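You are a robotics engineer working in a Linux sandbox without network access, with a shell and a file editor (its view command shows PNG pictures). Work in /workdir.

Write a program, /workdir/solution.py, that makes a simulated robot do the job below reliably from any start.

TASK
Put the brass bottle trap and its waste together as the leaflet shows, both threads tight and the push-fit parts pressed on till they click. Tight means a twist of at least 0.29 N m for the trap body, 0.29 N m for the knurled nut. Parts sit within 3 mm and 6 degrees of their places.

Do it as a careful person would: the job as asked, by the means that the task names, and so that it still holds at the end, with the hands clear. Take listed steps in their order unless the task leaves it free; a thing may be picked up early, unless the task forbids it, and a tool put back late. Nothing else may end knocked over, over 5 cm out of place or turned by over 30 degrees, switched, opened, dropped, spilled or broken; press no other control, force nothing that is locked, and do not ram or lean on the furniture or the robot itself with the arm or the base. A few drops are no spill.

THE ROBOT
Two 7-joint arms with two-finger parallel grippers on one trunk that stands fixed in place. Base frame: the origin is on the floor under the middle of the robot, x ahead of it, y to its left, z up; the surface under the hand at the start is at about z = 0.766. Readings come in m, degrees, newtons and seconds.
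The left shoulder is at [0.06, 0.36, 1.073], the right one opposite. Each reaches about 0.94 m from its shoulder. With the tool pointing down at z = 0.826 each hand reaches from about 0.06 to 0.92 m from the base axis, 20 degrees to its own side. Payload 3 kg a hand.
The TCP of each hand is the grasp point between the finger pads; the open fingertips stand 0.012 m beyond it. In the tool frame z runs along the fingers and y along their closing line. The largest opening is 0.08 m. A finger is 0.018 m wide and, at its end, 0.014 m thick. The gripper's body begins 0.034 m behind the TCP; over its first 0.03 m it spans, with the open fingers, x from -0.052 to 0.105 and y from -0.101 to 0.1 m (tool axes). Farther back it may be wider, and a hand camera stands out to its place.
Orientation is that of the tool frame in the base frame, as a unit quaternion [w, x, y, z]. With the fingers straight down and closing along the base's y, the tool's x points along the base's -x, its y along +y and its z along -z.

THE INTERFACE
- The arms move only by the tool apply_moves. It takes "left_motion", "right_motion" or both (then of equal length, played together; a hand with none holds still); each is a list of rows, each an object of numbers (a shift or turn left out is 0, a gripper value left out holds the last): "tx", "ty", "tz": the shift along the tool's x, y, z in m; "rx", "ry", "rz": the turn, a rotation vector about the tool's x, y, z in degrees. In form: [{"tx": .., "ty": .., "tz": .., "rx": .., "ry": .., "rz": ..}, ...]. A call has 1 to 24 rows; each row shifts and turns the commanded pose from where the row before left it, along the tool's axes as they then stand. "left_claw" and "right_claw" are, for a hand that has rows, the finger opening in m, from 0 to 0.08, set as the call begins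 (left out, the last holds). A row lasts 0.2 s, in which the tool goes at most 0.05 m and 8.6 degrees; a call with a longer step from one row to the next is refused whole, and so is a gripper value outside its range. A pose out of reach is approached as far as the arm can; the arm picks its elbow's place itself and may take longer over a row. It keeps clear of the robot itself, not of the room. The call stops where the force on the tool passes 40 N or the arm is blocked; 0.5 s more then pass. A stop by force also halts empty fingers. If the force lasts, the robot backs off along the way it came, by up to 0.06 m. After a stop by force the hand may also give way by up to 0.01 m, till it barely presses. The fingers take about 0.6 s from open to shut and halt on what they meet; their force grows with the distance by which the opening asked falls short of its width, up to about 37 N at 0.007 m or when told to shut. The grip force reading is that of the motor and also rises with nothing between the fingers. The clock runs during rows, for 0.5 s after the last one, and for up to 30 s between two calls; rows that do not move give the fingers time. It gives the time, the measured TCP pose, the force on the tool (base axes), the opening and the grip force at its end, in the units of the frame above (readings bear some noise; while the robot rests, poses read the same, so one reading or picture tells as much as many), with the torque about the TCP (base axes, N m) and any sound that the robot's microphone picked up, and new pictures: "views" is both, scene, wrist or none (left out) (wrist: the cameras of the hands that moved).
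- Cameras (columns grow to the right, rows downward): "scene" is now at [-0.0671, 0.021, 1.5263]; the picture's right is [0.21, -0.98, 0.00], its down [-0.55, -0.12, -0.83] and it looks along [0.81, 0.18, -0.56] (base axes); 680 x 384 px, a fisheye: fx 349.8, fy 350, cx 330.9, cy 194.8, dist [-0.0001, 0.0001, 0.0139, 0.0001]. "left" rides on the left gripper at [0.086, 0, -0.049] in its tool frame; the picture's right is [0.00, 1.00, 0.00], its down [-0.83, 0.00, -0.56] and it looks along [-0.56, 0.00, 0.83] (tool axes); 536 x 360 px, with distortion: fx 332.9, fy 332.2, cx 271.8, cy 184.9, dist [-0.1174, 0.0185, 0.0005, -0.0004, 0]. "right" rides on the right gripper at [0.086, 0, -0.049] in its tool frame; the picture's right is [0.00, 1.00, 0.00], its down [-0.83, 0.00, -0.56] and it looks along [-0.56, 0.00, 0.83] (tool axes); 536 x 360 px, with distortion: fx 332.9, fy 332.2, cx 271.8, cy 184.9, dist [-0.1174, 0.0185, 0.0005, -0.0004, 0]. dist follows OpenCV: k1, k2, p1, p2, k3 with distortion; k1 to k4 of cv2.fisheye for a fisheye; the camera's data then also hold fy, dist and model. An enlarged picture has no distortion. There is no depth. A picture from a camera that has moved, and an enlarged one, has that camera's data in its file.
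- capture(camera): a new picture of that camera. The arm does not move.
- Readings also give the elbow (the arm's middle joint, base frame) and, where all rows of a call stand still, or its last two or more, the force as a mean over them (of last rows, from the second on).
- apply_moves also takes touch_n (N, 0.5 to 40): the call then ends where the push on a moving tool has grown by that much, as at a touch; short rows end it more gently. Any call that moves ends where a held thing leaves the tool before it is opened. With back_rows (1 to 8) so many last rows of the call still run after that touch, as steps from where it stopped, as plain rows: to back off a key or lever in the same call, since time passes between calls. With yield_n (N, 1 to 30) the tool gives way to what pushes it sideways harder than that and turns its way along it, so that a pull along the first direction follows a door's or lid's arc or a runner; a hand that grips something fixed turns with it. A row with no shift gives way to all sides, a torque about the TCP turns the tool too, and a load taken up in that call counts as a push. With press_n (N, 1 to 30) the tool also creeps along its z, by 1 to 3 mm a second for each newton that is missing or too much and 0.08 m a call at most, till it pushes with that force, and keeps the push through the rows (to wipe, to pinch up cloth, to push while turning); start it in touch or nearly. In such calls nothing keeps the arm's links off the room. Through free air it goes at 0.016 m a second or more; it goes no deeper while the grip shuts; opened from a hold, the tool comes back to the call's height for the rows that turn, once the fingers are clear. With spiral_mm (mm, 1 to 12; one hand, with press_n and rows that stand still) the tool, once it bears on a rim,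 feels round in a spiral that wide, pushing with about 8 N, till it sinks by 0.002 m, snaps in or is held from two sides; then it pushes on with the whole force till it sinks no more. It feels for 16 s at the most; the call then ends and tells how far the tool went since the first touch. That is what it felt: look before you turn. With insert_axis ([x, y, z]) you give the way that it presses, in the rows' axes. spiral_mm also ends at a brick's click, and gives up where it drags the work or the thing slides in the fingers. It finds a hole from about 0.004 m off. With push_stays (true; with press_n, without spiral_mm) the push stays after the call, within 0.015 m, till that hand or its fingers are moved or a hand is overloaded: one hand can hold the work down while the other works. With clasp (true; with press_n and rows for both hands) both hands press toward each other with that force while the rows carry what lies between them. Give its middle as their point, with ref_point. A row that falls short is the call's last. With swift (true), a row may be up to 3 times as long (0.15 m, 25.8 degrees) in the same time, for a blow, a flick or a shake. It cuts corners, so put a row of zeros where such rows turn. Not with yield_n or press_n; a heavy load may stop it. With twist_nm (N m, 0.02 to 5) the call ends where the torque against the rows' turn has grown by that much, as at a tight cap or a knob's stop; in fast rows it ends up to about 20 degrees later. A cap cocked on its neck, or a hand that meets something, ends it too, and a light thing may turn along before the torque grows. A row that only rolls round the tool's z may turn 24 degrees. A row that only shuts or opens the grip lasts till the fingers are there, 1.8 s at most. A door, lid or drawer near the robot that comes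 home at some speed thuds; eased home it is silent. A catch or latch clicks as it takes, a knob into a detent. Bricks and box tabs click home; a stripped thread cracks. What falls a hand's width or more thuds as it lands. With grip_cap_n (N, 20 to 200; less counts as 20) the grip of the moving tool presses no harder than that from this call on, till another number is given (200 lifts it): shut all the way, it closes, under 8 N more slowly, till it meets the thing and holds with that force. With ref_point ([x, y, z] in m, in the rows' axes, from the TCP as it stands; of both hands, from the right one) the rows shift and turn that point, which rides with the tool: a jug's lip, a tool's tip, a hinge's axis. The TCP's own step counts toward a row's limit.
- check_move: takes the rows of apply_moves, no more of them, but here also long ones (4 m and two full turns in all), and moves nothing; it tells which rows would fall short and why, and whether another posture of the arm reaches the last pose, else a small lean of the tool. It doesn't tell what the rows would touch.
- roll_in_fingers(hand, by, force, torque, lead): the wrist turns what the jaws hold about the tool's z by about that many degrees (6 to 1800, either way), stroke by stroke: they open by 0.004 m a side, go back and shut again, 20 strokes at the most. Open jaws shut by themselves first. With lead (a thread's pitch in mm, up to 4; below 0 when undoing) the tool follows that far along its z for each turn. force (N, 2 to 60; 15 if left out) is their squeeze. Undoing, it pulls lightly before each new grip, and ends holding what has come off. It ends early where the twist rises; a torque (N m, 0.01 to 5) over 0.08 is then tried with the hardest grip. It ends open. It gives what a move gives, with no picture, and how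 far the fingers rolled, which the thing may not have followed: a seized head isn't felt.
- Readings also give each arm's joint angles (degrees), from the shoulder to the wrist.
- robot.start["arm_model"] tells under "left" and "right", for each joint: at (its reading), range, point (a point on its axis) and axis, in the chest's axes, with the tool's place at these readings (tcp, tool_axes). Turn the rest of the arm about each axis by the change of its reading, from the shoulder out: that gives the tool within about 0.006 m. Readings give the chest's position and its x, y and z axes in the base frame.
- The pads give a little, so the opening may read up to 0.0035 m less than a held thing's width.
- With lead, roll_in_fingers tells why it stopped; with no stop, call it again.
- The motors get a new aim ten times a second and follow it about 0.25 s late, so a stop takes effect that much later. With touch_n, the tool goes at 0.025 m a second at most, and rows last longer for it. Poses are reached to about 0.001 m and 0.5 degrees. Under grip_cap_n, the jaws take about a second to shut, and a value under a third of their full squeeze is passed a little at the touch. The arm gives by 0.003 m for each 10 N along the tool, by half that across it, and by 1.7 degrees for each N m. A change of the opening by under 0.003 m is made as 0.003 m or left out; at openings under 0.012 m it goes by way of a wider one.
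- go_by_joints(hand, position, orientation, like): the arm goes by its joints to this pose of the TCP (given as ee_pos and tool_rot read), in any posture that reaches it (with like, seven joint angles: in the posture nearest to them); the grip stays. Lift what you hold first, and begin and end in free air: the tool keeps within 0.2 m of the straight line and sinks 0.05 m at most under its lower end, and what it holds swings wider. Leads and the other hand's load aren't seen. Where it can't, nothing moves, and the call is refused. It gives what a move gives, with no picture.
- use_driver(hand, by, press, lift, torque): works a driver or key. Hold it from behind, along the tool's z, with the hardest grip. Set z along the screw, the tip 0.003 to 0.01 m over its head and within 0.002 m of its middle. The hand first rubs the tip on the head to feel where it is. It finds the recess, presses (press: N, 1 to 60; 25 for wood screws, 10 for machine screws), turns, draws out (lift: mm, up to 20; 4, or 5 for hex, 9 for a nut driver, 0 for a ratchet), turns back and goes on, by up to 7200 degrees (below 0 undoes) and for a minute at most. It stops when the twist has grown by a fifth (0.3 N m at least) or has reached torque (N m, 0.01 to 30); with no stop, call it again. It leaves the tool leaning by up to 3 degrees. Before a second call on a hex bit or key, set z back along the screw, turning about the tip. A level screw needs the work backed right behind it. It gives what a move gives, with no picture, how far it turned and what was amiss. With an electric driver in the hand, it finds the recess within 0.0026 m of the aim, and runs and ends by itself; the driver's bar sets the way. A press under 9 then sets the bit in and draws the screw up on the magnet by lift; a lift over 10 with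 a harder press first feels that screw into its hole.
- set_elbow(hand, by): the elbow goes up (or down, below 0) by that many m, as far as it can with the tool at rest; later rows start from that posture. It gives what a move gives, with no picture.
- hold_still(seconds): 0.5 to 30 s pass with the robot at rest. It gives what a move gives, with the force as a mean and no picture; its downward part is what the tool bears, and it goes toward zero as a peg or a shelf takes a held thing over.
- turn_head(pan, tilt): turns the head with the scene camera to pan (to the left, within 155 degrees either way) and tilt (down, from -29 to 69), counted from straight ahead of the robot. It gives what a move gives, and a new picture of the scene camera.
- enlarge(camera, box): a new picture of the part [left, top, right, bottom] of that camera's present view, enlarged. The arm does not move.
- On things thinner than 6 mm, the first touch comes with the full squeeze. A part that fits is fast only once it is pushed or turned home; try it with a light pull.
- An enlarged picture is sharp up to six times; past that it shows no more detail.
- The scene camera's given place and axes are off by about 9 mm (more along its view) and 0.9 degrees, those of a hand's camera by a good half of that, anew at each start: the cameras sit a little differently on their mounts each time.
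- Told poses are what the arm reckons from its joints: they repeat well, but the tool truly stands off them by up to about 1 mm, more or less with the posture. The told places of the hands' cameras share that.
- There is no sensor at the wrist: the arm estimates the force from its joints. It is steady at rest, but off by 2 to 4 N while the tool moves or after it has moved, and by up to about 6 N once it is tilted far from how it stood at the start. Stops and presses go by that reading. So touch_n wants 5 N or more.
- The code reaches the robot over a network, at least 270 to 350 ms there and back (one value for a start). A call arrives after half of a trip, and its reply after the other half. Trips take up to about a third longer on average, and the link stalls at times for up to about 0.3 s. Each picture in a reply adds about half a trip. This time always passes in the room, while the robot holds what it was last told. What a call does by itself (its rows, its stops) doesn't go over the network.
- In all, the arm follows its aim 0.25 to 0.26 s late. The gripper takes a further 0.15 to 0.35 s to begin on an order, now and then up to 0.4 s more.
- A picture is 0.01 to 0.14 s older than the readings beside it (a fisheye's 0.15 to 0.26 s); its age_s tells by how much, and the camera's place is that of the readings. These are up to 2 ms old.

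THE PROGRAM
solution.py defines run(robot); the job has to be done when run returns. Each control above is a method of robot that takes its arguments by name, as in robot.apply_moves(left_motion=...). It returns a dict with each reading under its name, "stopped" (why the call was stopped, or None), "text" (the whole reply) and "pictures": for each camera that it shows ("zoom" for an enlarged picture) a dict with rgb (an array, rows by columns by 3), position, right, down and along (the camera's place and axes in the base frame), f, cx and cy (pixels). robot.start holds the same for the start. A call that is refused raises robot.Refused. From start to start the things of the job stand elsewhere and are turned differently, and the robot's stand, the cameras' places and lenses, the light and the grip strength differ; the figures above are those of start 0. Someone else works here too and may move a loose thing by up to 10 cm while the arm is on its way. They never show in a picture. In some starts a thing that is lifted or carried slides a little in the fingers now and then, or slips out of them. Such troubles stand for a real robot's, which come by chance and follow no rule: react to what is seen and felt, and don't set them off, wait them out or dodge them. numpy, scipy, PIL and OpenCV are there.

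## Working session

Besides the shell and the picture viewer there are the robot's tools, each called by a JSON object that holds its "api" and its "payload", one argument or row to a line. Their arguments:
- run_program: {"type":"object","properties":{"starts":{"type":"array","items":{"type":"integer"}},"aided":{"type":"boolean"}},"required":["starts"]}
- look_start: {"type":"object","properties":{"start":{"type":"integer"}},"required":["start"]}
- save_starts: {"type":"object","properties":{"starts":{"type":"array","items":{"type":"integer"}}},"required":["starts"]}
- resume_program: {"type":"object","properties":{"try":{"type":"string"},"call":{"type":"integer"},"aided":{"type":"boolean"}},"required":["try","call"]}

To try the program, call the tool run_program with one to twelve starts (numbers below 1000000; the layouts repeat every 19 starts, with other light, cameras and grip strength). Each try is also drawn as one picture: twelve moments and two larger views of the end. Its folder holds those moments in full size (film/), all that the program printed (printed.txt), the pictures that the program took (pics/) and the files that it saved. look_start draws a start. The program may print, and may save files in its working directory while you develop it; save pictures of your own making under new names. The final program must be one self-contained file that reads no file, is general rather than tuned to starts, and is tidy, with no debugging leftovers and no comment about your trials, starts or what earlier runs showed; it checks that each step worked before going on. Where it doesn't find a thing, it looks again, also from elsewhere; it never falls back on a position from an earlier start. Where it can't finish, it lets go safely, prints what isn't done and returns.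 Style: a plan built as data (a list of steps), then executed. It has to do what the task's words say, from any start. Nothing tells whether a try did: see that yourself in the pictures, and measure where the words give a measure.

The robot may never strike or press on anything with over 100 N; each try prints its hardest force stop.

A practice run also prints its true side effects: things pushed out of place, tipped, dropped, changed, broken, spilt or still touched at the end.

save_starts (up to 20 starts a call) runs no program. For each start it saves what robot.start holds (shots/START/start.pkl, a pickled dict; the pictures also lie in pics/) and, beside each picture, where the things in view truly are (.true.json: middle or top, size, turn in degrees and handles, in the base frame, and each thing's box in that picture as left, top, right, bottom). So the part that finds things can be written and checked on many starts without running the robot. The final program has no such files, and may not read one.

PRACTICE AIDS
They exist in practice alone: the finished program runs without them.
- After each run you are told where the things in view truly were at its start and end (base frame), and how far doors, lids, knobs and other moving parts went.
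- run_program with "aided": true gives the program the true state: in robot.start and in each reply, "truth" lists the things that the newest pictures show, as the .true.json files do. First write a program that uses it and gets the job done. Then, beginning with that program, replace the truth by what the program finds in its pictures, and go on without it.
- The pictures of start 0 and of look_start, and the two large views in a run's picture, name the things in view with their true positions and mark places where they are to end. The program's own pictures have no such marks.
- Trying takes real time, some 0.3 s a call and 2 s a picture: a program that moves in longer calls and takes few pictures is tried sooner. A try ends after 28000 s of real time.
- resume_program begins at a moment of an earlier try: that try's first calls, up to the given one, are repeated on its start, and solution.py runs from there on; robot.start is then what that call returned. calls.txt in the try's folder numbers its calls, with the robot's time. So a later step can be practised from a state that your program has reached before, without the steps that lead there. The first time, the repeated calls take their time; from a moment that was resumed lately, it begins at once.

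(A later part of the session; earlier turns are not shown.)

{"api": "run_program", "payload": {
  "starts": [206,207,208,209,210,211,212]
}}

```text
start 206: the program ran to its end; ended at 816 s after 354 calls; force stops 0; side effects: none; picture: runs/026_start206/film.png
truly, at the start (base frame, m): black seal middle [0.528, 0.16, 0.785], turned -90.0 degrees; inlet tube middle [0.758, 0.135, 0.83], turned -90.0 degrees; blue washer middle [0.605, 0.17, 0.786], turned -90.0 degrees; white seal middle [0.533, -0.19, 0.786], turned -90.0 degrees; hair catcher middle [0.618, -0.09, 0.793], turned -90.0 degrees; trap body middle [0.683, 0.174, 0.808], turned -90.0 degrees; knurled nut middle [0.62, -0.165, 0.784], turned -90.0 degrees; waste body middle [0.533, -0.1, 0.8], turned -90.0 degrees; waste flange middle [0.533, -0.28, 0.784], turned -90.0 degrees; waste dome middle [0.62, -0.255, 0.783], turned -90.0 degrees; lid middle [0.6, 0.36, 0.814], turned -90.0 degrees; wad of toilet paper middle [0.53, 0.288, 0.783], turned 8.0 degrees; wad of toilet paper middle [0.624, 0.278, 0.785], turned 121.0 degrees; bottle trap leaflet middle [0.735, -0.135, 0.923], turned -90.0 degrees; face cream jar middle [0.6, 0.36, 0.791], turned -90.0 degrees; toothbrush middle [0.52, 0.43, 0.774], turned 92.0 degrees
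truly, at the end (base frame, m): black seal middle [0.583, 0.026, 0.843], turned -117.0 degrees; inlet tube middle [0.583, 0.025, 0.923], turned -81.0 degrees; blue washer middle [0.583, 0.025, 0.915], turned -162.0 degrees; white seal middle [0.583, 0.026, 1.009], turned -107.0 degrees; hair catcher middle [0.583, 0.025, 1.018], turned -97.0 degrees; trap body middle [0.583, 0.01, 0.879], turned -90.0 degrees; knurled nut middle [0.583, 0.026, 0.912], turned -60.0 degrees; waste body middle [0.583, 0.025, 0.987], turned -89.0 degrees; waste flange middle [0.583, 0.025, 1.009], turned -59.0 degrees; waste dome middle [0.583, 0.025, 1.035], turned -49.0 degrees; toothbrush middle [0.52, 0.43, 0.774], turned 92.0 degrees; wad of toilet paper middle [0.53, 0.288, 0.783], turned 8.0 degrees; lid middle [0.6, 0.36, 0.814], turned -90.0 degrees; face cream jar middle [0.6, 0.36, 0.791], turned -90.0 degrees; nail brush middle [0.62, 0.51, 0.783], turned -100.0 degrees; sponge middle [0.54, 0.63, 0.782]
The trap is put together.

start 207: the program ran to its end; ended at 878 s after 382 calls; force stops 0; side effects: none; picture: runs/026_start207/film.png
truly, at the start (base frame, m): black seal middle [0.578, 0.21, 0.785], turned -90.0 degrees; inlet tube middle [0.808, 0.185, 0.83], turned -90.0 degrees; blue washer middle [0.655, 0.22, 0.786], turned -90.0 degrees; white seal middle [0.583, -0.14, 0.786], turned -90.0 degrees; hair catcher middle [0.668, -0.04, 0.793], turned -90.0 degrees; trap body middle [0.733, 0.224, 0.808], turned -90.0 degrees; knurled nut middle [0.67, -0.115, 0.784], turned -90.0 degrees; waste body middle [0.583, -0.05, 0.8], turned -90.0 degrees; waste flange middle [0.583, -0.23, 0.784], turned -90.0 degrees; waste dome middle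 [0.67, -0.205, 0.783], turned -90.0 degrees; bottle trap leaflet middle [0.785, -0.085, 0.923], turned -90.0 degrees; trap bottle middle [0.633, 0.075, 0.816], turned -90.0 degrees; wad of toilet paper middle [0.58, 0.338, 0.783], turned 8.0 degrees; wad of toilet paper middle [0.674, 0.328, 0.785], turned 121.0 degrees; lid middle [0.65, 0.41, 0.814], turned -90.0 degrees; bottle trap board middle [0.688, -0.005, 0.779], turned -90.0 degrees
truly, at the end (base frame, m): black seal middle [0.633, 0.075, 0.843], turned -112.0 degrees; inlet tube middle [0.634, 0.076, 0.923], turned -78.0 degrees; blue washer middle [0.634, 0.076, 0.915], turned 163.0 degrees; white seal middle [0.634, 0.076, 1.009], turned -139.0 degrees; hair catcher middle [0.634, 0.076, 1.018], turned -70.0 degrees; trap body middle [0.633, 0.06, 0.879], turned -92.0 degrees; knurled nut middle [0.634, 0.076, 0.912], turned -65.0 degrees; waste body middle [0.634, 0.076, 0.987], turned -52.0 degrees; waste flange middle [0.634, 0.076, 1.009], turned -62.0 degrees; waste dome middle [0.634, 0.076, 1.035], turned -40.0 degrees; toothbrush middle [0.57, 0.48, 0.774], turned 92.0 degrees; wad of toilet paper middle [0.58, 0.338, 0.783], turned 8.0 degrees; lid middle [0.65, 0.41, 0.814], turned -90.0 degrees; face cream jar middle [0.65, 0.41, 0.791], turned -90.0 degrees
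Trying to put the inlet tube on the trap body: it slipped out of the fingers
The trap is put together.

start 208: the program ran to its end; ended at 891 s after 386 calls; force stops 0; side effects: none; picture: runs/026_start208/film.png
truly, at the start (base frame, m): black seal middle [0.628, 0.21, 0.785], turned -90.0 degrees; inlet tube middle [0.858, 0.185, 0.83], turned -90.0 degrees; blue washer middle [0.705, 0.22, 0.786], turned -90.0 degrees; white seal middle [0.633, -0.14, 0.786], turned -90.0 degrees; hair catcher middle [0.718, -0.04, 0.793], turned -90.0 degrees; trap body middle [0.783, 0.224, 0.808], turned -90.0 degrees; knurled nut middle [0.72, -0.115, 0.784], turned -90.0 degrees; waste body middle [0.633, -0.05, 0.8], turned -90.0 degrees; waste flange middle [0.633, -0.23, 0.784], turned -90.0 degrees; waste dome middle [0.72, -0.205, 0.783], turned -90.0 degrees; bottle trap leaflet middle [0.835, -0.085, 0.923], turned -90.0 degrees; bottle trap board middle [0.738, -0.005, 0.779], turned -90.0 degrees; wad of toilet paper middle [0.63, 0.338, 0.783], turned 8.0 degrees; trap bottle middle [0.683, 0.075, 0.816], turned -90.0 degrees; lid middle [0.7, 0.41, 0.814], turned -90.0 degrees; wad of toilet paper middle [0.724, 0.328, 0.785], turned 121.0 degrees
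truly, at the end (base frame, m): black seal middle [0.683, 0.076, 0.843], turned -110.0 degrees; inlet tube middle [0.683, 0.075, 0.923], turned -64.0 degrees; blue washer middle [0.683, 0.076, 0.915], turned 164.0 degrees; white seal middle [0.683, 0.076, 1.009], turned -129.0 degrees; hair catcher middle [0.683, 0.075, 1.018], turned -10.0 degrees; trap body middle [0.682, 0.059, 0.879], turned -94.0 degrees; knurled nut middle [0.683, 0.075, 0.912], turned -65.0 degrees; waste body middle [0.683, 0.075, 0.987], turned -100.0 degrees; waste flange middle [0.683, 0.075, 1.009], turned -57.0 degrees; waste dome middle [0.683, 0.075, 1.035], turned -60.0 degrees; toothbrush middle [0.62, 0.48, 0.774], turned 92.0 degrees; wad of toilet paper middle [0.63, 0.338, 0.783], turned 8.0 degrees
The trap is put together.

start 209: the program ran to its end; ended at 854 s after 371 calls; force stops 0; side effects: none; picture: runs/026_start209/film.png
truly, at the start (base frame, m): black seal middle [0.528, 0.26, 0.785], turned -90.0 degrees; inlet tube middle [0.758, 0.235, 0.83], turned -90.0 degrees; blue washer middle [0.605, 0.27, 0.786], turned -90.0 degrees; white seal middle [0.533, -0.09, 0.786], turned -90.0 degrees; hair catcher middle [0.618, 0.01, 0.793], turned -90.0 degrees; trap body middle [0.683, 0.274, 0.808], turned -90.0 degrees; knurled nut middle [0.62, -0.065, 0.784], turned -90.0 degrees; waste body middle [0.533, 0.0, 0.8], turned -90.0 degrees; waste flange middle [0.533, -0.18, 0.784], turned -90.0 degrees; waste dome middle [0.62, -0.155, 0.783], turned -90.0 degrees; bottle trap leaflet middle [0.735, -0.035, 0.923], turned -90.0 degrees; lid middle [0.6, 0.46, 0.814], turned -90.0 degrees; wad of toilet paper middle [0.624, 0.378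, 0.785], turned 121.0 degrees; wad of toilet paper middle [0.53, 0.388, 0.783], turned 8.0 degrees; face cream jar middle [0.6, 0.46, 0.791], turned -90.0 degrees; bottle trap board middle [0.638, 0.045, 0.779], turned -90.0 degrees
truly, at the end (base frame, m): black seal middle [0.585, 0.124, 0.843], turned -91.0 degrees; inlet tube middle [0.584, 0.124, 0.923], turned -73.0 degrees; blue washer middle [0.584, 0.124, 0.915], turned 156.0 degrees; white seal middle [0.583, 0.125, 1.009], turned -78.0 degrees; hair catcher middle [0.584, 0.123, 1.018], turned 1.0 degrees; trap body middle [0.583, 0.109, 0.879], turned -92.0 degrees; knurled nut middle [0.584, 0.124, 0.912], turned -54.0 degrees; waste body middle [0.584, 0.124, 0.987], turned -91.0 degrees; waste flange middle [0.584, 0.124, 1.009], turned -59.0 degrees; waste dome middle [0.584, 0.123, 1.035], turned -30.0 degrees; wad of toilet paper middle [0.53, 0.388, 0.783], turned 8.0 degrees; toothbrush middle [0.52, 0.53, 0.774], turned 92.0 degrees; lid middle [0.6, 0.46, 0.814], turned -90.0 degrees; face cream jar middle [0.6, 0.46, 0.791], turned -90.0 degrees; wad of toilet paper middle [0.624, 0.378, 0.785], turned 121.0 degrees
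The trap is put together.

start 210: the program ran to its end; ended at 820 s after 358 calls; force stops 0; side effects: none; picture: runs/026_start210/film.png
truly, at the start (base frame, m): black seal middle [0.528, 0.21, 0.785], turned -90.0 degrees; inlet tube middle [0.758, 0.185, 0.83], turned -90.0 degrees; blue washer middle [0.605, 0.22, 0.786], turned -90.0 degrees; white seal middle [0.533, -0.14, 0.786], turned -90.0 degrees; hair catcher middle [0.432, 0.1, 0.777], turned 178.0 degrees; trap body middle [0.683, 0.224, 0.808], turned -90.0 degrees; knurled nut middle [0.62, -0.115, 0.784], turned -90.0 degrees; waste body middle [0.533, -0.05, 0.8], turned -90.0 degrees; waste flange middle [0.533, -0.23, 0.784], turned -90.0 degrees; waste dome middle [0.62, -0.205, 0.783], turned -90.0 degrees; lid middle [0.6, 0.41, 0.814], turned -90.0 degrees; wad of toilet paper middle [0.624, 0.328, 0.785], turned 121.0 degrees; wad of toilet paper middle [0.53, 0.338, 0.783], turned 8.0 degrees; face cream jar middle [0.6, 0.41, 0.791], turned -90.0 degrees; bottle trap leaflet middle [0.735, -0.085, 0.923], turned -90.0 degrees; toothbrush middle [0.52, 0.48, 0.774], turned 92.0 degrees
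truly, at the end (base frame, m): black seal middle [0.583, 0.074, 0.843], turned -102.0 degrees; inlet tube middle [0.583, 0.074, 0.923], turned -91.0 degrees; blue washer middle [0.583, 0.073, 0.915], turned -144.0 degrees; white seal middle [0.583, 0.073, 1.009], turned -116.0 degrees; trap body middle [0.583, 0.058, 0.879], turned -91.0 degrees; knurled nut middle [0.583, 0.074, 0.912], turned -55.0 degrees; waste body middle [0.583, 0.074, 0.987], turned -96.0 degrees; waste flange middle [0.583, 0.074, 1.009], turned -59.0 degrees; waste dome middle [0.583, 0.073, 1.035], turned -30.0 degrees; wad of toilet paper middle [0.53, 0.338, 0.783], turned 8.0 degrees; toothbrush middle [0.52, 0.48, 0.774], turned 92.0 degrees; lid middle [0.6, 0.41, 0.814], turned -90.0 degrees; face cream jar middle [0.6, 0.41, 0.791], turned -90.0 degrees; wad of toilet paper middle [0.624, 0.328, 0.785], turned 121.0 degrees; nail brush middle [0.62, 0.56, 0.783], turned -100.0 degrees
truly, parts that move: top centre drawer slides from 0 (shut) to 420 (open) mm: 0 at the start, 0 to 0 on the way, 0 at the end
The trap is put together.

start 211: the program ran to its end; ended at 826 s after 348 calls; force stops 0; side effects: none; picture: runs/026_start211/film.png
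truly, at the start (base frame, m): black seal middle [0.528, 0.26, 0.785], turned -90.0 degrees; inlet tube middle [0.428, 0.088, 0.782], turned -89.0 degrees; blue washer middle [0.605, 0.27, 0.786], turned -90.0 degrees; white seal middle [0.533, -0.09, 0.786], turned -90.0 degrees; hair catcher middle [0.618, 0.01, 0.793], turned -90.0 degrees; trap body middle [0.683, 0.274, 0.808], turned -90.0 degrees; knurled nut middle [0.62, -0.065, 0.784], turned -90.0 degrees; waste body middle [0.533, 0.0, 0.8], turned -90.0 degrees; waste flange middle [0.533, -0.18, 0.784], turned -90.0 degrees; waste dome middle [0.62, -0.155, 0.783], turned -90.0 degrees; lid middle [0.6, 0.46, 0.814], turned -90.0 degrees; wad of toilet paper middle [0.53, 0.388, 0.783], turned 8.0 degrees; wad of toilet paper middle [0.624, 0.378, 0.785], turned 121.0 degrees; face cream jar middle [0.6, 0.46, 0.791], turned -90.0 degrees; bottle trap leaflet middle [0.735, -0.035, 0.923], turned -90.0 degrees; toothbrush middle [0.52, 0.53, 0.774], turned 92.0 degrees
truly, at the end (base frame, m): black seal middle [0.582, 0.124, 0.843], turned -98.0 degrees; inlet tube middle [0.583, 0.124, 0.923], turned -80.0 degrees; blue washer middle [0.583, 0.124, 0.915], turned 168.0 degrees; white seal middle [0.583, 0.124, 1.009], turned -88.0 degrees; hair catcher middle [0.583, 0.124, 1.018], turned 0.0 degrees; trap body middle [0.583, 0.108, 0.879], turned -90.0 degrees; knurled nut middle [0.583, 0.124, 0.912], turned -50.0 degrees; waste body middle [0.583, 0.124, 0.987], turned -79.0 degrees; waste flange middle [0.583, 0.124, 1.009], turned -61.0 degrees; waste dome middle [0.583, 0.124, 1.035], turned -30.0 degrees; wad of toilet paper middle [0.53, 0.388, 0.783], turned 8.0 degrees; toothbrush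 middle [0.52, 0.53, 0.774], turned 92.0 degrees; lid middle [0.6, 0.46, 0.814], turned -90.0 degrees; face cream jar middle [0.6, 0.46, 0.791], turned -90.0 degrees; wad of toilet paper middle [0.624, 0.378, 0.785], turned 121.0 degrees
truly, parts that move: top centre drawer slides from 0 (shut) to 420 (open) mm: 0 at the start, 0 to 0 on the way, 0 at the end
The trap is put together.

start 212: the program ran to its end; ended at 851 s after 355 calls; force stops 0; side effects: none; picture: runs/026_start212/film.png
truly, at the start (base frame, m): black seal middle [0.528, 0.11, 0.785], turned -90.0 degrees; inlet tube middle [0.758, 0.085, 0.83], turned -90.0 degrees; blue washer middle [0.605, 0.12, 0.786], turned -90.0 degrees; white seal middle [0.533, -0.24, 0.786], turned -90.0 degrees; hair catcher middle [0.618, -0.14, 0.793], turned -90.0 degrees; trap body middle [0.683, 0.124, 0.808], turned -90.0 degrees; knurled nut middle [0.62, -0.215, 0.784], turned -90.0 degrees; waste body middle [0.533, -0.15, 0.8], turned -90.0 degrees; waste flange middle [0.533, -0.33, 0.784], turned -90.0 degrees; waste dome middle [0.62, -0.305, 0.783], turned -90.0 degrees; wad of toilet paper middle [0.53, 0.238, 0.783], turned 8.0 degrees; lid middle [0.6, 0.31, 0.814], turned -90.0 degrees; wad of toilet paper middle [0.624, 0.228, 0.785], turned 121.0 degrees; face cream jar middle [0.6, 0.31, 0.791], turned -90.0 degrees; bottle trap leaflet middle [0.735, -0.185, 0.923], turned -90.0 degrees; trap bottle middle [0.583, -0.025, 0.816], turned -90.0 degrees
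truly, at the end (base frame, m): black seal middle [0.583, -0.026, 0.843], turned -91.0 degrees; inlet tube middle [0.583, -0.026, 0.923], turned -82.0 degrees; blue washer middle [0.583, -0.026, 0.915], turned 171.0 degrees; white seal middle [0.584, -0.026, 1.009], turned -78.0 degrees; hair catcher middle [0.586, -0.025, 1.018], turned -8.0 degrees; trap body middle [0.584, -0.041, 0.879], turned -89.0 degrees; knurled nut middle [0.584, -0.026, 0.912], turned -61.0 degrees; waste body middle [0.583, -0.026, 0.987], turned 49.0 degrees; waste flange middle [0.54, -0.344, 0.788], turned -93.0 degrees; waste dome middle [0.586, -0.025, 1.035], turned -48.0 degrees; toothbrush middle [0.52, 0.38, 0.774], turned 92.0 degrees; lid middle [0.6, 0.31, 0.814], turned -90.0 degrees; wad of toilet paper middle [0.53, 0.238, 0.783], turned 8.0 degrees; sponge middle [0.54, 0.58, 0.782]; face cream jar middle [0.6, 0.31, 0.791], turned -90.0 degrees; nail brush middle [0.62, 0.46, 0.783], turned -100.0 degrees
truly, parts that move: top centre drawer slides from 0 (shut) to 420 (open) mm: 0 at the start, 0 to 0 on the way, 0 at the end
Trying to put the flange on the waste body till it clicks: it slipped out of the fingers
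The trap is put together.
```

```bash
cd /workdir; sort -k2 -n /tmp/mem.txt | head -2; for s in 206 207 208 209 210 211 212; do echo "== $s"; dev/sm.sh 026_start$s | tail -n +5; done
```

```text
2059 1924
2057 1926
== 206
[32 t64 c75] black seal: E.77 E.75 L.63(0.2) LU.69(1.6,1d) L.60(0.4) I.67(l0.0,h67.7) 
[51 t127 c85] trap body: E.66 E.65 L.62(0.3) LU.65(0.6,0d) L.62(0.1) I.64(l0.0,h77.0) 
[69 t168 c97] trap body: L.60(0.6) T0.13@1085 T0.54@1093 T0.55@1098 L.60(0.8) I.67(l0.0,h71.0) 
[111 t259 c103] inlet tube: E.76 E.74 L.68(1.4) LU.70(0.3,1d) L.63(0.4) I.72(l0.0,h93.0) 
[132 t304 c112] blue washer: E.79 E.78 L.73(1.3) LU.69(1.2,0d) L.69(0.5) I.79(l0.0,h138.1) 
[151 t345 c130] knurled nut: E.67 E.70 L.71(1.0) LU.65(0.6,1d) L.59(0.4) I.65(l0.0,h134.0) 
[170 t392 c145] knurled nut: L.58(0.6) T0.23@1085 T0.42@1092 T0.59@1096 L.56(0.4) I.74(l0.0,h128.0) 
[237 t551 c154] waste body: E.59 E.51 L.66(0.8) LU.59(1.8,1d) (snap) L.53(1.1) I.55(l0.0,h187.0) 
[258 t600 c167] white seal: E.83 E.79 L.57(0.4) LU.59(0.6,0d) L.60(0.2) I.74(l0.0,h231.1) 
[278 t638 c179] flange on: E.65 E.66 L.60(0.1) LU.62(0.6,0d) L.53(0.8) I.70(l0.0,h225.5) L.53(0.3) (snap) PRESS True L.54(0.5) I.71(l0.0,h225.6) 
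[306 t702 c197] hair catcher: E.14!None E.70 E.65 L.64(0.1) LU.65(1.0,1d) L.62(0.2) I.55(l0.0,h225.0) 
[334 t773 c224] dome on: E.77 E.69 L.60(0.9) LU.75(0.7,2d) (snap) L.58(1.1) I.79(l0.0,h251.0) 
[353 t809 c232] hands clear: <<354 The trap is put together.>> 354   816 END cpu 232 real 2031 rss 443
== 207
[32 t69 c77] black seal: E.79 E.76 L.61(0.1) LU.71(1.2,2d) L.64(0.3) I.68(l0.0,h67.0) 
[51 t132 c88] trap body: E.62 E.63 L.60(0.5) LU.61(1.4,0d) L.59(0.3) I.65(l0.0,h77.0) 
[70 t177 c101] trap body: L.61(0.7) T0.38@1085 T0.38@1089 T0.18@1094 T0.33@1101 L.61(0.6) I.66(l0.0,h71.0) 
[116 t275 c107] inlet tube: E.78 E.77 <<127 it slipped out of the fingers>> E.80 E.77 L.65(1.3) LU.72(2.8,2d) L.62(0.3) I.77(l0.0,h93.0) 
[147 t340 c121] blue washer: E.83 E.79 L.68(1.2) LU.69(0.4,0d) L.67(0.2) I.77(l0.0,h137.7) 
[165 t381 c138] knurled nut: E.69 E.70 L.72(1.8) LU.69(0.5,1d) L.64(0.1) I.69(l0.0,h135.0) 
[184 t428 c152] knurled nut: L.65(0.7) T0.20@1085 T0.23@1092 T0.64@1099 T0.76@1104 L.63(0.2) I.70(l0.0,h128.0) 
[267 t614 c166] waste body: E.14!None E.64 E.63 L.69(1.2) LU.64(3.1,2d) L.59(1.5) I.63(l0.0,h187.4) L.54(0.9) (snap) PRESS True L.56(0.2) I.66(l0.0,h187.0) 
[304 t707 c198] white seal: E.83 E.79 L.58(0.8) LU.55(0.7,1d) L.62(0.3) I.77(l0.0,h231.7) 
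[324 t745 c210] flange on: E.66 E.69 L.61(0.3) LU.64(0.5,0d) (snap) L.59(0.8) I.70(l0.0,h225.7) 
[344 t792 c220] hair catcher: E.71 E.65 L.67(0.6) LU.63(0.9,1d) L.65(0.4) I.59(l0.0,h225.0) 
[362 t832 c231] dome on: E.80 E.76 L.64(1.1) LU.79(0.2,1d) (snap) L.64(1.0) I.78(l0.0,h251.0) 
[381 t871 c240] hands clear: <<382 The trap is put together.>> 382   878 END cpu 241 real 2176 rss 443
== 208
[32 t71 c83] black seal: E.78 E.74 L.60(0.7) LU.68(1.6,2d) L.61(0.3) I.67(l0.0,h66.4) 
[51 t133 c93] trap body: E.58 E.58 L.58(0.4) LU.58(2.5,0d) L.54(2.3) I.59(l0.0,h77.0) 
[70 t176 c104] trap body: L.62(2.5) T0.38@1085 T0.36@1089 T0.24@1094 T0.06@1100 T0.47@1110 L.63(1.0) I.68(l0.0,h71.0) 
[120 t281 c110] inlet tube: E.77 E.76 L.62(1.2) LU.75(2.6,2d) L.60(0.3) I.78(l0.0,h93.0) 
[140 t325 c120] blue washer: E.80 E.78 L.67(0.7) LU.66(1.7,0d) L.67(0.8) I.79(l0.0,h137.9) 
[159 t367 c135] knurled nut: E.70 E.70 L.69(2.1) LU.65(0.6,1d) L.59(0.2) I.62(l0.0,h134.0) 
[178 t416 c151] knurled nut: L.56(1.3) T0.23@1085 T0.15@1092 T0.85@1100 T0.78@1104 L.55(0.5) I.67(l0.0,h128.0) 
[263 t614 c167] waste body: E.58 E.55 L.60(1.5) LU.58(0.8,1d) L.50(0.3) I.53(l0.0,h187.0) L.53(0.4) PRESS True L.52(0.6) I.60(l0.0,h187.6) L.53(1.1) PRESS True L.53(0.1) I.62(l0.0,h187.9) 
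[298 t695 c189] white seal: E.85 E.83 L.55(0.7) LU.49(0.7,1d) L.59(0.7) I.71(l0.0,h233.4) 
[318 t732 c199] flange on: E.66 E.67 L.58(1.3) LU.63(0.5,0d) L.53(0.4) I.66(l0.0,h227.4) L.56(0.5) (snap, snap) PRESS True L.58(0.3) I.66(l0.0,h226.0) 
[346 t798 c216] hair catcher: E.59 E.57 L.60(0.9) LU.64(0.5,3d) L.62(0.2) I.59(l0.0,h225.0) 
[365 t840 c226] dome on: E.74 E.69 L.62(0.3) LU.61(0.6,1d) (snap) L.57(0.2) I.68(l0.0,h251.0) 
[385 t885 c236] hands clear: <<386 The trap is put together.>> 386   891 END cpu 236 real 2226 rss 449
== 209
[32 t70 c84] black seal: E.74 E.71 L.58(0.4) LU.66(2.3,2d) L.56(0.2) I.65(l0.0,h67.4) 
[51 t132 c93] trap body: E.58 E.60 L.60(0.4) LU.59(1.1,1d) L.56(0.1) I.62(l0.0,h77.0) 
[69 t173 c105] trap body: L.57(0.5) T0.52@1085 T0.16@1089 T0.08@1097 T0.62@1107 L.59(0.9) I.64(l0.0,h71.0) 
[115 t274 c111] inlet tube: E.77 E.74 L.62(1.6) LU.68(0.6,1d) L.58(0.2) I.73(l0.0,h93.0) 
[137 t322 c120] blue washer: E.81 E.77 L.64(1.1) LU.66(2.7,1d) L.63(0.1) I.76(l0.0,h137.9) 
[156 t367 c137] knurled nut: E.69 E.70 L.73(2.1) LU.65(0.4,1d) L.63(0.1) I.66(l0.0,h134.0) 
[175 t414 c153] knurled nut: L.59(0.5) T0.21@1085 T0.41@1092 T0.70@1096 L.57(0.6) I.70(l0.0,h128.0) 
[254 t592 c167] waste body: E.61 E.58 L.66(0.7) LU.65(1.5,1d) L.57(0.3) I.56(l0.0,h187.1) L.56(0.5) (snap) PRESS True L.56(0.0) I.66(l0.0,h187.0) 
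[283 t659 c182] white seal: E.84 E.80 L.60(0.6) LU.61(0.7,0d) L.67(0.3) I.72(l0.0,h231.0) 
[303 t697 c193] flange on: E.64 E.68 L.65(0.1) LU.58(0.6,1d) L.58(0.5) I.71(l0.0,h225.6) L.59(0.3) (snap) PRESS True L.60(0.2) I.77(l0.0,h225.0) 
[331 t763 c210] hair catcher: E.64 E.60 L.62(0.6) LU.71(0.3,2d) L.68(0.1) I.66(l0.0,h225.0) 
[350 t806 c220] dome on: E.80 E.72 L.65(0.5) LU.78(0.9,1d) (snap) L.63(0.4) I.80(l0.0,h251.0) 
[370 t846 c229] hands clear: <<371 The trap is put together.>> 371   854 END cpu 229 real 2146 rss 454
== 210
[32 t70 c79] black seal: E.77 E.74 L.61(0.6) LU.69(0.8,2d) L.53(0.9) I.59(l12.9,h74.6) L.57(0.4) PRESS True L.58(0.1) I.63(l0.0,h67.8) 
[60 t154 c98] trap body: E.64 E.60 L.59(0.3) LU.58(0.7,0d) L.55(0.6) I.64(l0.0,h77.0) 
[79 t196 c110] trap body: L.59(0.7) T0.10@1085 T0.57@1094 T0.62@1098 L.62(0.5) I.67(l0.0,h71.0) 
[121 t290 c115] inlet tube: E.76 E.75 L.68(1.3) LU.63(2.1,2d) L.64(0.3) I.75(l0.0,h93.0) 
[142 t335 c125] blue washer: E.80 E.77 L.72(0.8) LU.66(0.3,1d) L.64(0.2) I.77(l0.0,h138.7) 
[160 t376 c142] knurled nut: E.69 E.71 L.72(1.0) LU.68(1.5,1d) L.62(0.5) I.67(l0.0,h134.1) 
[179 t423 c157] knurled nut: L.60(0.7) T0.42@1085 T0.66@1089 L.59(1.4) I.74(l0.0,h128.0) 
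[256 t594 c170] waste body: E.62 E.59 L.66(1.7) LU.61(0.6,1d) (snap) L.55(0.5) I.56(l0.0,h187.0) 
[277 t641 c181] white seal: E.84 E.80 L.57(0.3) LU.55(0.6,2d) L.61(0.6) I.77(l0.0,h232.0) 
[297 t679 c193] flange on: E.67 E.69 L.60(0.5) LU.64(1.8,1d) (snap) L.55(0.1) I.73(l0.0,h225.3) 
[316 t722 c203] hair catcher: E.66 E.62 L.47(1.9) LU.75(0.4,1d) L.65(1.9) I.69(l0.0,h225.0) 
[338 t775 c211] dome on: E.77 E.76 L.63(0.4) LU.77(0.7,1d) (snap) L.59(0.1) I.79(l0.0,h251.0) 
[357 t813 c220] hands clear: <<358 The trap is put together.>> 358   820 END cpu 221 real 2039 rss 453
== 211
[32 t67 c86] black seal: E.78 E.77 L.65(0.4) LU.67(1.8,4d) L.61(0.2) I.65(l0.0,h67.7) 
[51 t129 c96] trap body: E.64 E.64 E.65 L.63(0.3) LU.63(0.7,0d) L.61(0.1) I.66(l0.0,h77.0) 
[71 t179 c114] trap body: L.60(0.3) T0.41@1085 T0.60@1089 L.60(0.5) I.67(l0.0,h71.0) 
[109 t265 c120] inlet tube: E.82 E.82 L.00(0.0) LU.79(0.9,3d) SPIRAL L.63(1.9) I.71(l0.0,h93.0) 
[134 t329 c132] blue washer: E.82 E.78 L.71(1.9) LU.70(2.6,1d) L.69(0.1) I.79(l0.0,h137.6) 
[152 t375 c151] knurled nut: E.71 E.72 L.72(2.3) LU.64(0.5,1d) L.60(0.4) I.69(l0.0,h134.3) 
[171 t424 c166] knurled nut: L.64(0.7) T0.49@1085 T0.62@1089 L.63(0.5) I.76(l0.0,h128.0) 
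[246 t600 c180] waste body: E.62 E.58 L.60(1.6) LU.61(0.9,0d) (snap) L.56(0.9) I.59(l0.0,h187.0) 
[266 t648 c191] white seal: E.83 E.81 L.57(0.5) LU.61(0.7,1d) L.62(0.5) I.73(l0.0,h231.2) 
[287 t689 c202] flange on: E.64 E.69 L.62(0.3) LU.60(0.4,1d) (snap) L.57(0.7) I.72(l0.0,h225.0) 
[308 t735 c212] hair catcher: E.64 E.60 L.60(0.5) LU.73(0.7,2d) L.61(0.4) I.63(l0.0,h225.0) 
[328 t781 c222] dome on: E.75 E.75 L.64(0.2) LU.60(1.1,0d) (snap) L.58(1.0) I.74(l0.0,h251.0) 
[347 t820 c231] hands clear: <<348 The trap is put together.>> 348   826 END cpu 232 real 2105 rss 445
== 212
[32 t67 c84] black seal: E.73 E.71 L.59(0.2) LU.70(2.1,1d) L.55(0.3) I.65(l0.0,h67.5) 
[51 t129 c94] trap body: E.59 E.62 E.61 L.62(0.1) LU.58(3.9,1d) L.57(0.4) I.59(l0.0,h77.0) 
[71 t183 c117] trap body: L.60(1.0) T0.30@1085 T0.55@1090 T0.37@1095 L.53(1.4) I.59(l0.0,h71.0) 
[113 t276 c123] inlet tube: E.76 E.76 L.58(1.3) LU.54(3.5,4d) SPIRAL L.56(0.3) I.69(l0.0,h93.0) 
[135 t334 c132] blue washer: E.79 E.78 L.57(1.4) LU.63(1.5,1d) L.62(0.2) I.77(l0.0,h137.9) 
[154 t377 c150] knurled nut: E.72 E.74 L.68(1.8) LU.64(0.8,1d) L.61(0.5) I.64(l0.0,h134.4) 
[173 t423 c164] knurled nut: L.62(0.7) T0.09@1085 T0.65@1094 T0.35@1099 L.60(1.2) I.69(l0.0,h128.0) 
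[241 t590 c174] waste body: E.61 E.63 L.58(1.4) LU.60(0.1,1d) (snap) L.55(1.1) I.63(l0.0,h187.0) 
[262 t643 c187] white seal: E.85 E.82 L.57(0.7) LU.56(1.4,1d) L.61(0.8) I.72(l0.0,h231.6) 
[283 t684 c199] flange on: E.66 E.68 (thud) <<294 it slipped out of the fingers>> L.53(1.3) I.50!None L.47(1.5) I.56(l0.0,h225.0) L.46(0.8) PRESS False L.47(1.5) I.55(l0.0,h225.0) L.45(1.4) PRESS False L.48(0.9) I.55(l0.0,h225.0) 
[315 t761 c225] hair catcher: E.62 E.58 L.40(0.0) LU.67(0.4,2d) L.44(0.9) I.63(l0.0,h225.0) 
[334 t802 c235] dome on: E.75 E.72 L.47(0.5) LU.60(0.4,0d) (snap) L.37(0.4) I.70(l0.0,h251.0) 
[354 t845 c244] hands clear: <<355 The trap is put together.>> 355   850 END cpu 245 real 2177 rss 445
```

```bash
cd /workdir; a=$(grep -n "===== 12" runs/026_start212/log.txt | cut -d: -f1); sed -n "$a,\$p" runs/026_start212/log.txt | head -50 | cut -c1-250; ls runs/026_start212/v03*
```

```text
 283   684 ===== 12 put the flange on the waste body till it clicks cpu 199 real 1840
 284   694     go_by r 0  [ 536.2 -334.8  903. ] y20.0 l0.2 F [-1.1, -0.7, 0.5] M [0.09, -0.1, 0.2] w17.9 q [  2   4   1 142   0  34 -17]  
 285   696     apply r 1  [ 536.4 -334.8  872.6] y20.1 l0.2 F [-1.6, -0.4, -0.2] M [0.19, -0.16, 0.06] w17.9 q [  8   9  -5 142   2  30 -19]  
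 286   698     apply r 1 {'_claw': 0.0714} [ 536.3 -334.7  872.9] y20.1 l0.1 F [-1.7, -0.4, 0.1] M [0.2, -0.39, -0.02] w71.1 q [  8   8  -5 142   2  30 -18]  
 287   698 EXAMINE flange 0.65 0.66 mid [ 533.47 -330.36  783.9 ] lean 0.0 head 0.0 foot 774.9 
 288   700     apply r 2  [ 533.9 -330.   818.5] y20.1 l0.1 F [-1.2, -1.7, 1.3] M [0.22, -0.23, -0.07] w71.1 q [  8  17  -4 142   4  22 -19]  
 289   700 EXAMINE flange 0.67 0.68 mid [ 532.51 -330.79  783.9 ] lean 0.0 head 0.0 foot 774.9 
 290   702     apply r 1  [ 533.  -330.3  819.1] y20.1 l0.1 F [-0.8, -1.3, 0.7] M [0.17, -0.12, 0.04] w71.1 q [  8  16  -4 142   4  22 -19]  
 291   704     apply r 7 {'touch_n': 7} [ 532.3 -330.4  792.7] y20.1 l0.1 F [0.2, -0.8, 0.4] M [0.11, -0.05, 0.11] w71.1 q [  8  21  -3 141   4  18 -20]  
 292   706     apply r 1 {'grip_cap_n': 200, '_claw': 0.0} [ 532.1 -330.5  792.6] y20.1 l0.1 F [0.3, -1.0, 0.5] M [0.12, 0.05, 0.17] w56.6 q [  8  21  -4 141   4  18 -20]  
 293   707     apply r 3  [ 532.6 -330.9  822.9] y20.1 l0.1 F [-0.4, -1.1, -3.0] M [0.29, -0.04, 0.05] w56.6 q [  8  16  -4 142   3  22 -19]  
 294   711     apply r 5  [ 532.5 -331.1 1022.5] y20.0 l0.1 F [0.4, -1.3, 0.5] M [0.22, -0.16, 0.04] w0.0 q [  8  -9  -5 137  -1  53 -16] stopped in row 5 (right hand): the held thing left the tool; the comma ['heard: thud']
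 294   711 line_up TROUBLE it slipped out of the fingers
 294   711 PRINT Trying to put the flange on the waste body till it clicks: it slipped out of the fingers
 295   712     apply r 1 {'_claw': 0.01} [ 532.4 -330.9 1022.7] y20.0 l0.1 F [0.3, -1.5, 0.7] M [0.26, -0.18, 0.04] w9.9 q [  8  -9  -5 137  -1  53 -16]  
 296   715     apply r 3 {'touch_n': 12} [ 531.9 -330.6 1072.9] y20.0 l0.1 F [0.3, -1.4, -1.3] M [0.19, -0.19, 0.05] w9.9 q [  8 -13  -4 132  -1  60 -16]  
 297   719     go_by r 0  [ 583.1  -25.3 1097.8] y-50.1 l0.3 F [0.3, -0.8, -1.3] M [0.25, -0.17, -0.04] w9.9 q [ 9 13 26 99 -6 69 87]  
 298   719 LOCATE waste body 0.53 kit [583.63 -26.9  774.9 ] moved [ 0.62 -1.26] fine [ 0.4  -0.28] 
 298   719 INSPECT flange 0.50 0.32 0.44 0.27 0.39 0.29 None  
 299   727     go_by r 0  [ 583.9  -26.4 1098.2] y50.1 l0.1 F [-1.1, -0.3, 0.5] M [0.03, -0.02, -0.05] w9.9 q [  6  13  29  99  -7  69 -13]  
 300   727 LOCATE waste body 0.47 kit [583.43 -25.45 774.9 ] moved [-0.21  1.46] fine [-0.13  0.51] 
 300   727 INSPECT flange 0.56 0.40 0.31 0.36 0.40 0.29 mid [ 580.88  -28.72 1008.9 ] lean 0.0 head 0.6 foot 999.9 height 225.0 
 301   734     go_by r 0  [ 583.4  -25.1 1075.1] y50.6 l0.1 F [-0.4, 0.1, 0.3] M [0.01, -0.07, -0.09] w9.9 q [  6  14  29 102  -7  66 -13]  
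 302   735     apply r 1 {'_claw': 0.028} [ 583.7  -25.2 1074.9] y50.6 l0.1 F [-0.9, -1.1, 0.0] M [0.31, -0.14, 0.01] w28.1 q [  6  14  29 102  -7  66 -13]  
 303   735 LOCATE waste body 0.46 kit [583.11 -26.21 774.9 ] moved [-0.32 -0.76] fine [-0.33 -0.47] 
 304   738     apply r 3  [ 583.   -26.1 1035. ] y50.6 l0.1 F [-0.9, -0.9, 0.3] M [0.03, -0.29, 0.09] w28.1 q [  7  16  28 105  -8  61 -12]  
 305   742     apply r 19 {'touch_n': 31} [ 583.2  -26.  1024.6] y50.6 l0.3 F [-2.5, -2.8, 14.6] M [0.19, -0.09, 0.09] w28.1 q [  7  16  28 106  -9  59 -12]  
 306   744     apply r 1  [ 583.2  -25.9 1034.5] y50.6 l0.2 F [0.0, -0.5, -1.0] M [0.1, 0.03, -0.02] w28.1 q [  7  16  28 105  -8  61 -12]  
 307   745     apply r 2  [ 583.1  -26.8 1094.7] y50.6 l0.2 F [-0.9, -0.8, -1.5] M [0.25, -0.19, 0.02] w28.1 q [  7  13  28 100  -6  69 -14]  
 307   745 PRESSED flange False
 308   745 LOCATE waste body 0.47 kit [583.99 -24.67 774.9 ] moved [0.88 1.54] fine [0.   0.69] 
 308   745 INSPECT flange 0.55 0.40 0.38 0.34 0.39 0.37 mid [ 581.3   -28.34 1008.9 ] lean 0.0 head 0.6 foot 999.9 height 225.0 
 309   752     go_by r 0  [ 584.2  -24.4 1075.9] y50.6 l0.1 F [-0.3, -1.9, -0.6] M [0.21, -0.2, 0.04] w28.1 q [  7  14  28 101  -7  66 -13]  
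 310   752 LOCATE waste body 0.45 kit [583.24 -26.06 774.9 ] moved [-0.75 -1.39] fine [-0.39 -0.57] 
 311   754     apply r 3  [ 582.9  -25.7 1035.1] y50.4 l0.1 F [-0.9, -0.4, -0.3] M [0.15, -0.08, 0.16] w28.1 q [  7  16  28 105  -8  61 -13]  
 312   759     apply r 19 {'touch_n': 31} [ 583.5  -25.5 1024.5] y50.6 l0.3 F [-1.9, -1.8, 15.6] M [0.19, 0.09, 0.16] w28.1 q [  8  17  27 106  -9  59 -12]  
 313   760     apply r 1  [ 583.1  -26.3 1035.1] y50.6 l0.1 F [0.4, -0.4, -0.5] M [0.19, -0.1, -0.09] w28.1 q [  7  16  27 105  -8  61 -13]  
 314   761     apply r 2  [ 583.4  -25.9 1095.2] y50.6 l0.1 F [-0.1, 0.5, -1.3] M [0.12, -0.01, 0.02] w28.1 q [  7  13  28 100  -6  69 -14]  
 314   761 PRESSED flange False
 315   761 LOCATE waste body 0.48 kit [584.12 -25.25 774.9 ] moved [0.88 0.81] fine [0.12 0.25] 
 315   761 INSPECT flange 0.55 0.43 0.42 0.38 0.42 0.42 mid [ 581.36  -28.37 1008.9 ] lean 0.0 head 0.6 foot 999.9 height 225.0 
 315   761 ===== 13 put the hair catcher on the flange cpu 225 real 2004
 316   772     go_by r 0  [ 622.1 -141.6 1037.4] y-25.2 l0.3 F [-0.1, -0.8, 0.8] M [0.12, 0.01, 0.17] w28.1 q [ -5  12  28 109  -6  60  51]  
 317   774     apply r 4  [ 621.5 -140.7  888.6] y-25.1 l0.3 F [-0.6, -0.3, -0.2] M [0.09, -0.15, 0.0] w28.1 q [ -1  25  23 115 -14  42  56]  
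 318   776     apply r 1 {'_claw': 0.026} [ 622.1 -141.   887.7] y-25.1 l0.3 F [-0.2, -0.5, -0.1] M [0.24, 0.0, 0.03] w25.1 q [ -1  25  23 115 -14  42  56]  
 319   776 EXAMINE hair catcher 0.60 0.62 mid [ 618.53 -140.72  792.9 ] lean 0.0 head 0.0 foot 774.9 
 320   778     apply r 2  [ 618.5 -141.2  836.9] y-25.1 l0.3 F [-0.1, -0.1, 0.6] M [-0.03, -0.15, 0.2] w25.1 q [ -1  31  22 116 -18  37  59]  
 321   778 EXAMINE hair catcher 0.57 0.58 mid [ 618.23 -140.45  792.9 ] lean 0.0 head 0.0 foot 774.9 
 322   780     apply r 1  [ 618.6 -141.2  837. ] y-25.1 l0.3 F [-0.1, -0.5, -0.1] M [0.09, -0.13, 0.2] w25.1 q [ -1  31  22 116 -19  37  59]  
 323   782     apply r 8 {'touch_n': 7} [ 618.4 -140.4  807.9] y-25.1 l0.3 F [-0.8, -1.4, 0.4] M [0.36, -0.35, -0.1] w25.1 q [  1  34  20 115 -20  34  60]  
runs/026_start212/v0300_inspect.jpg
runs/026_start212/v0308_inspect.jpg
runs/026_start212/v0315_inspect.jpg
runs/026_start212/v0319_examine.jpg
runs/026_start212/v0321_examine.jpg
runs/026_start212/v0329_lineup.jpg
runs/026_start212/v0334_inspect.jpg
runs/026_start212/v0338_examine.jpg
runs/026_start212/v0340_examine.jpg
runs/026_start212/v0347_lineup.jpg
runs/026_start212/v0354_inspect.jpg
```

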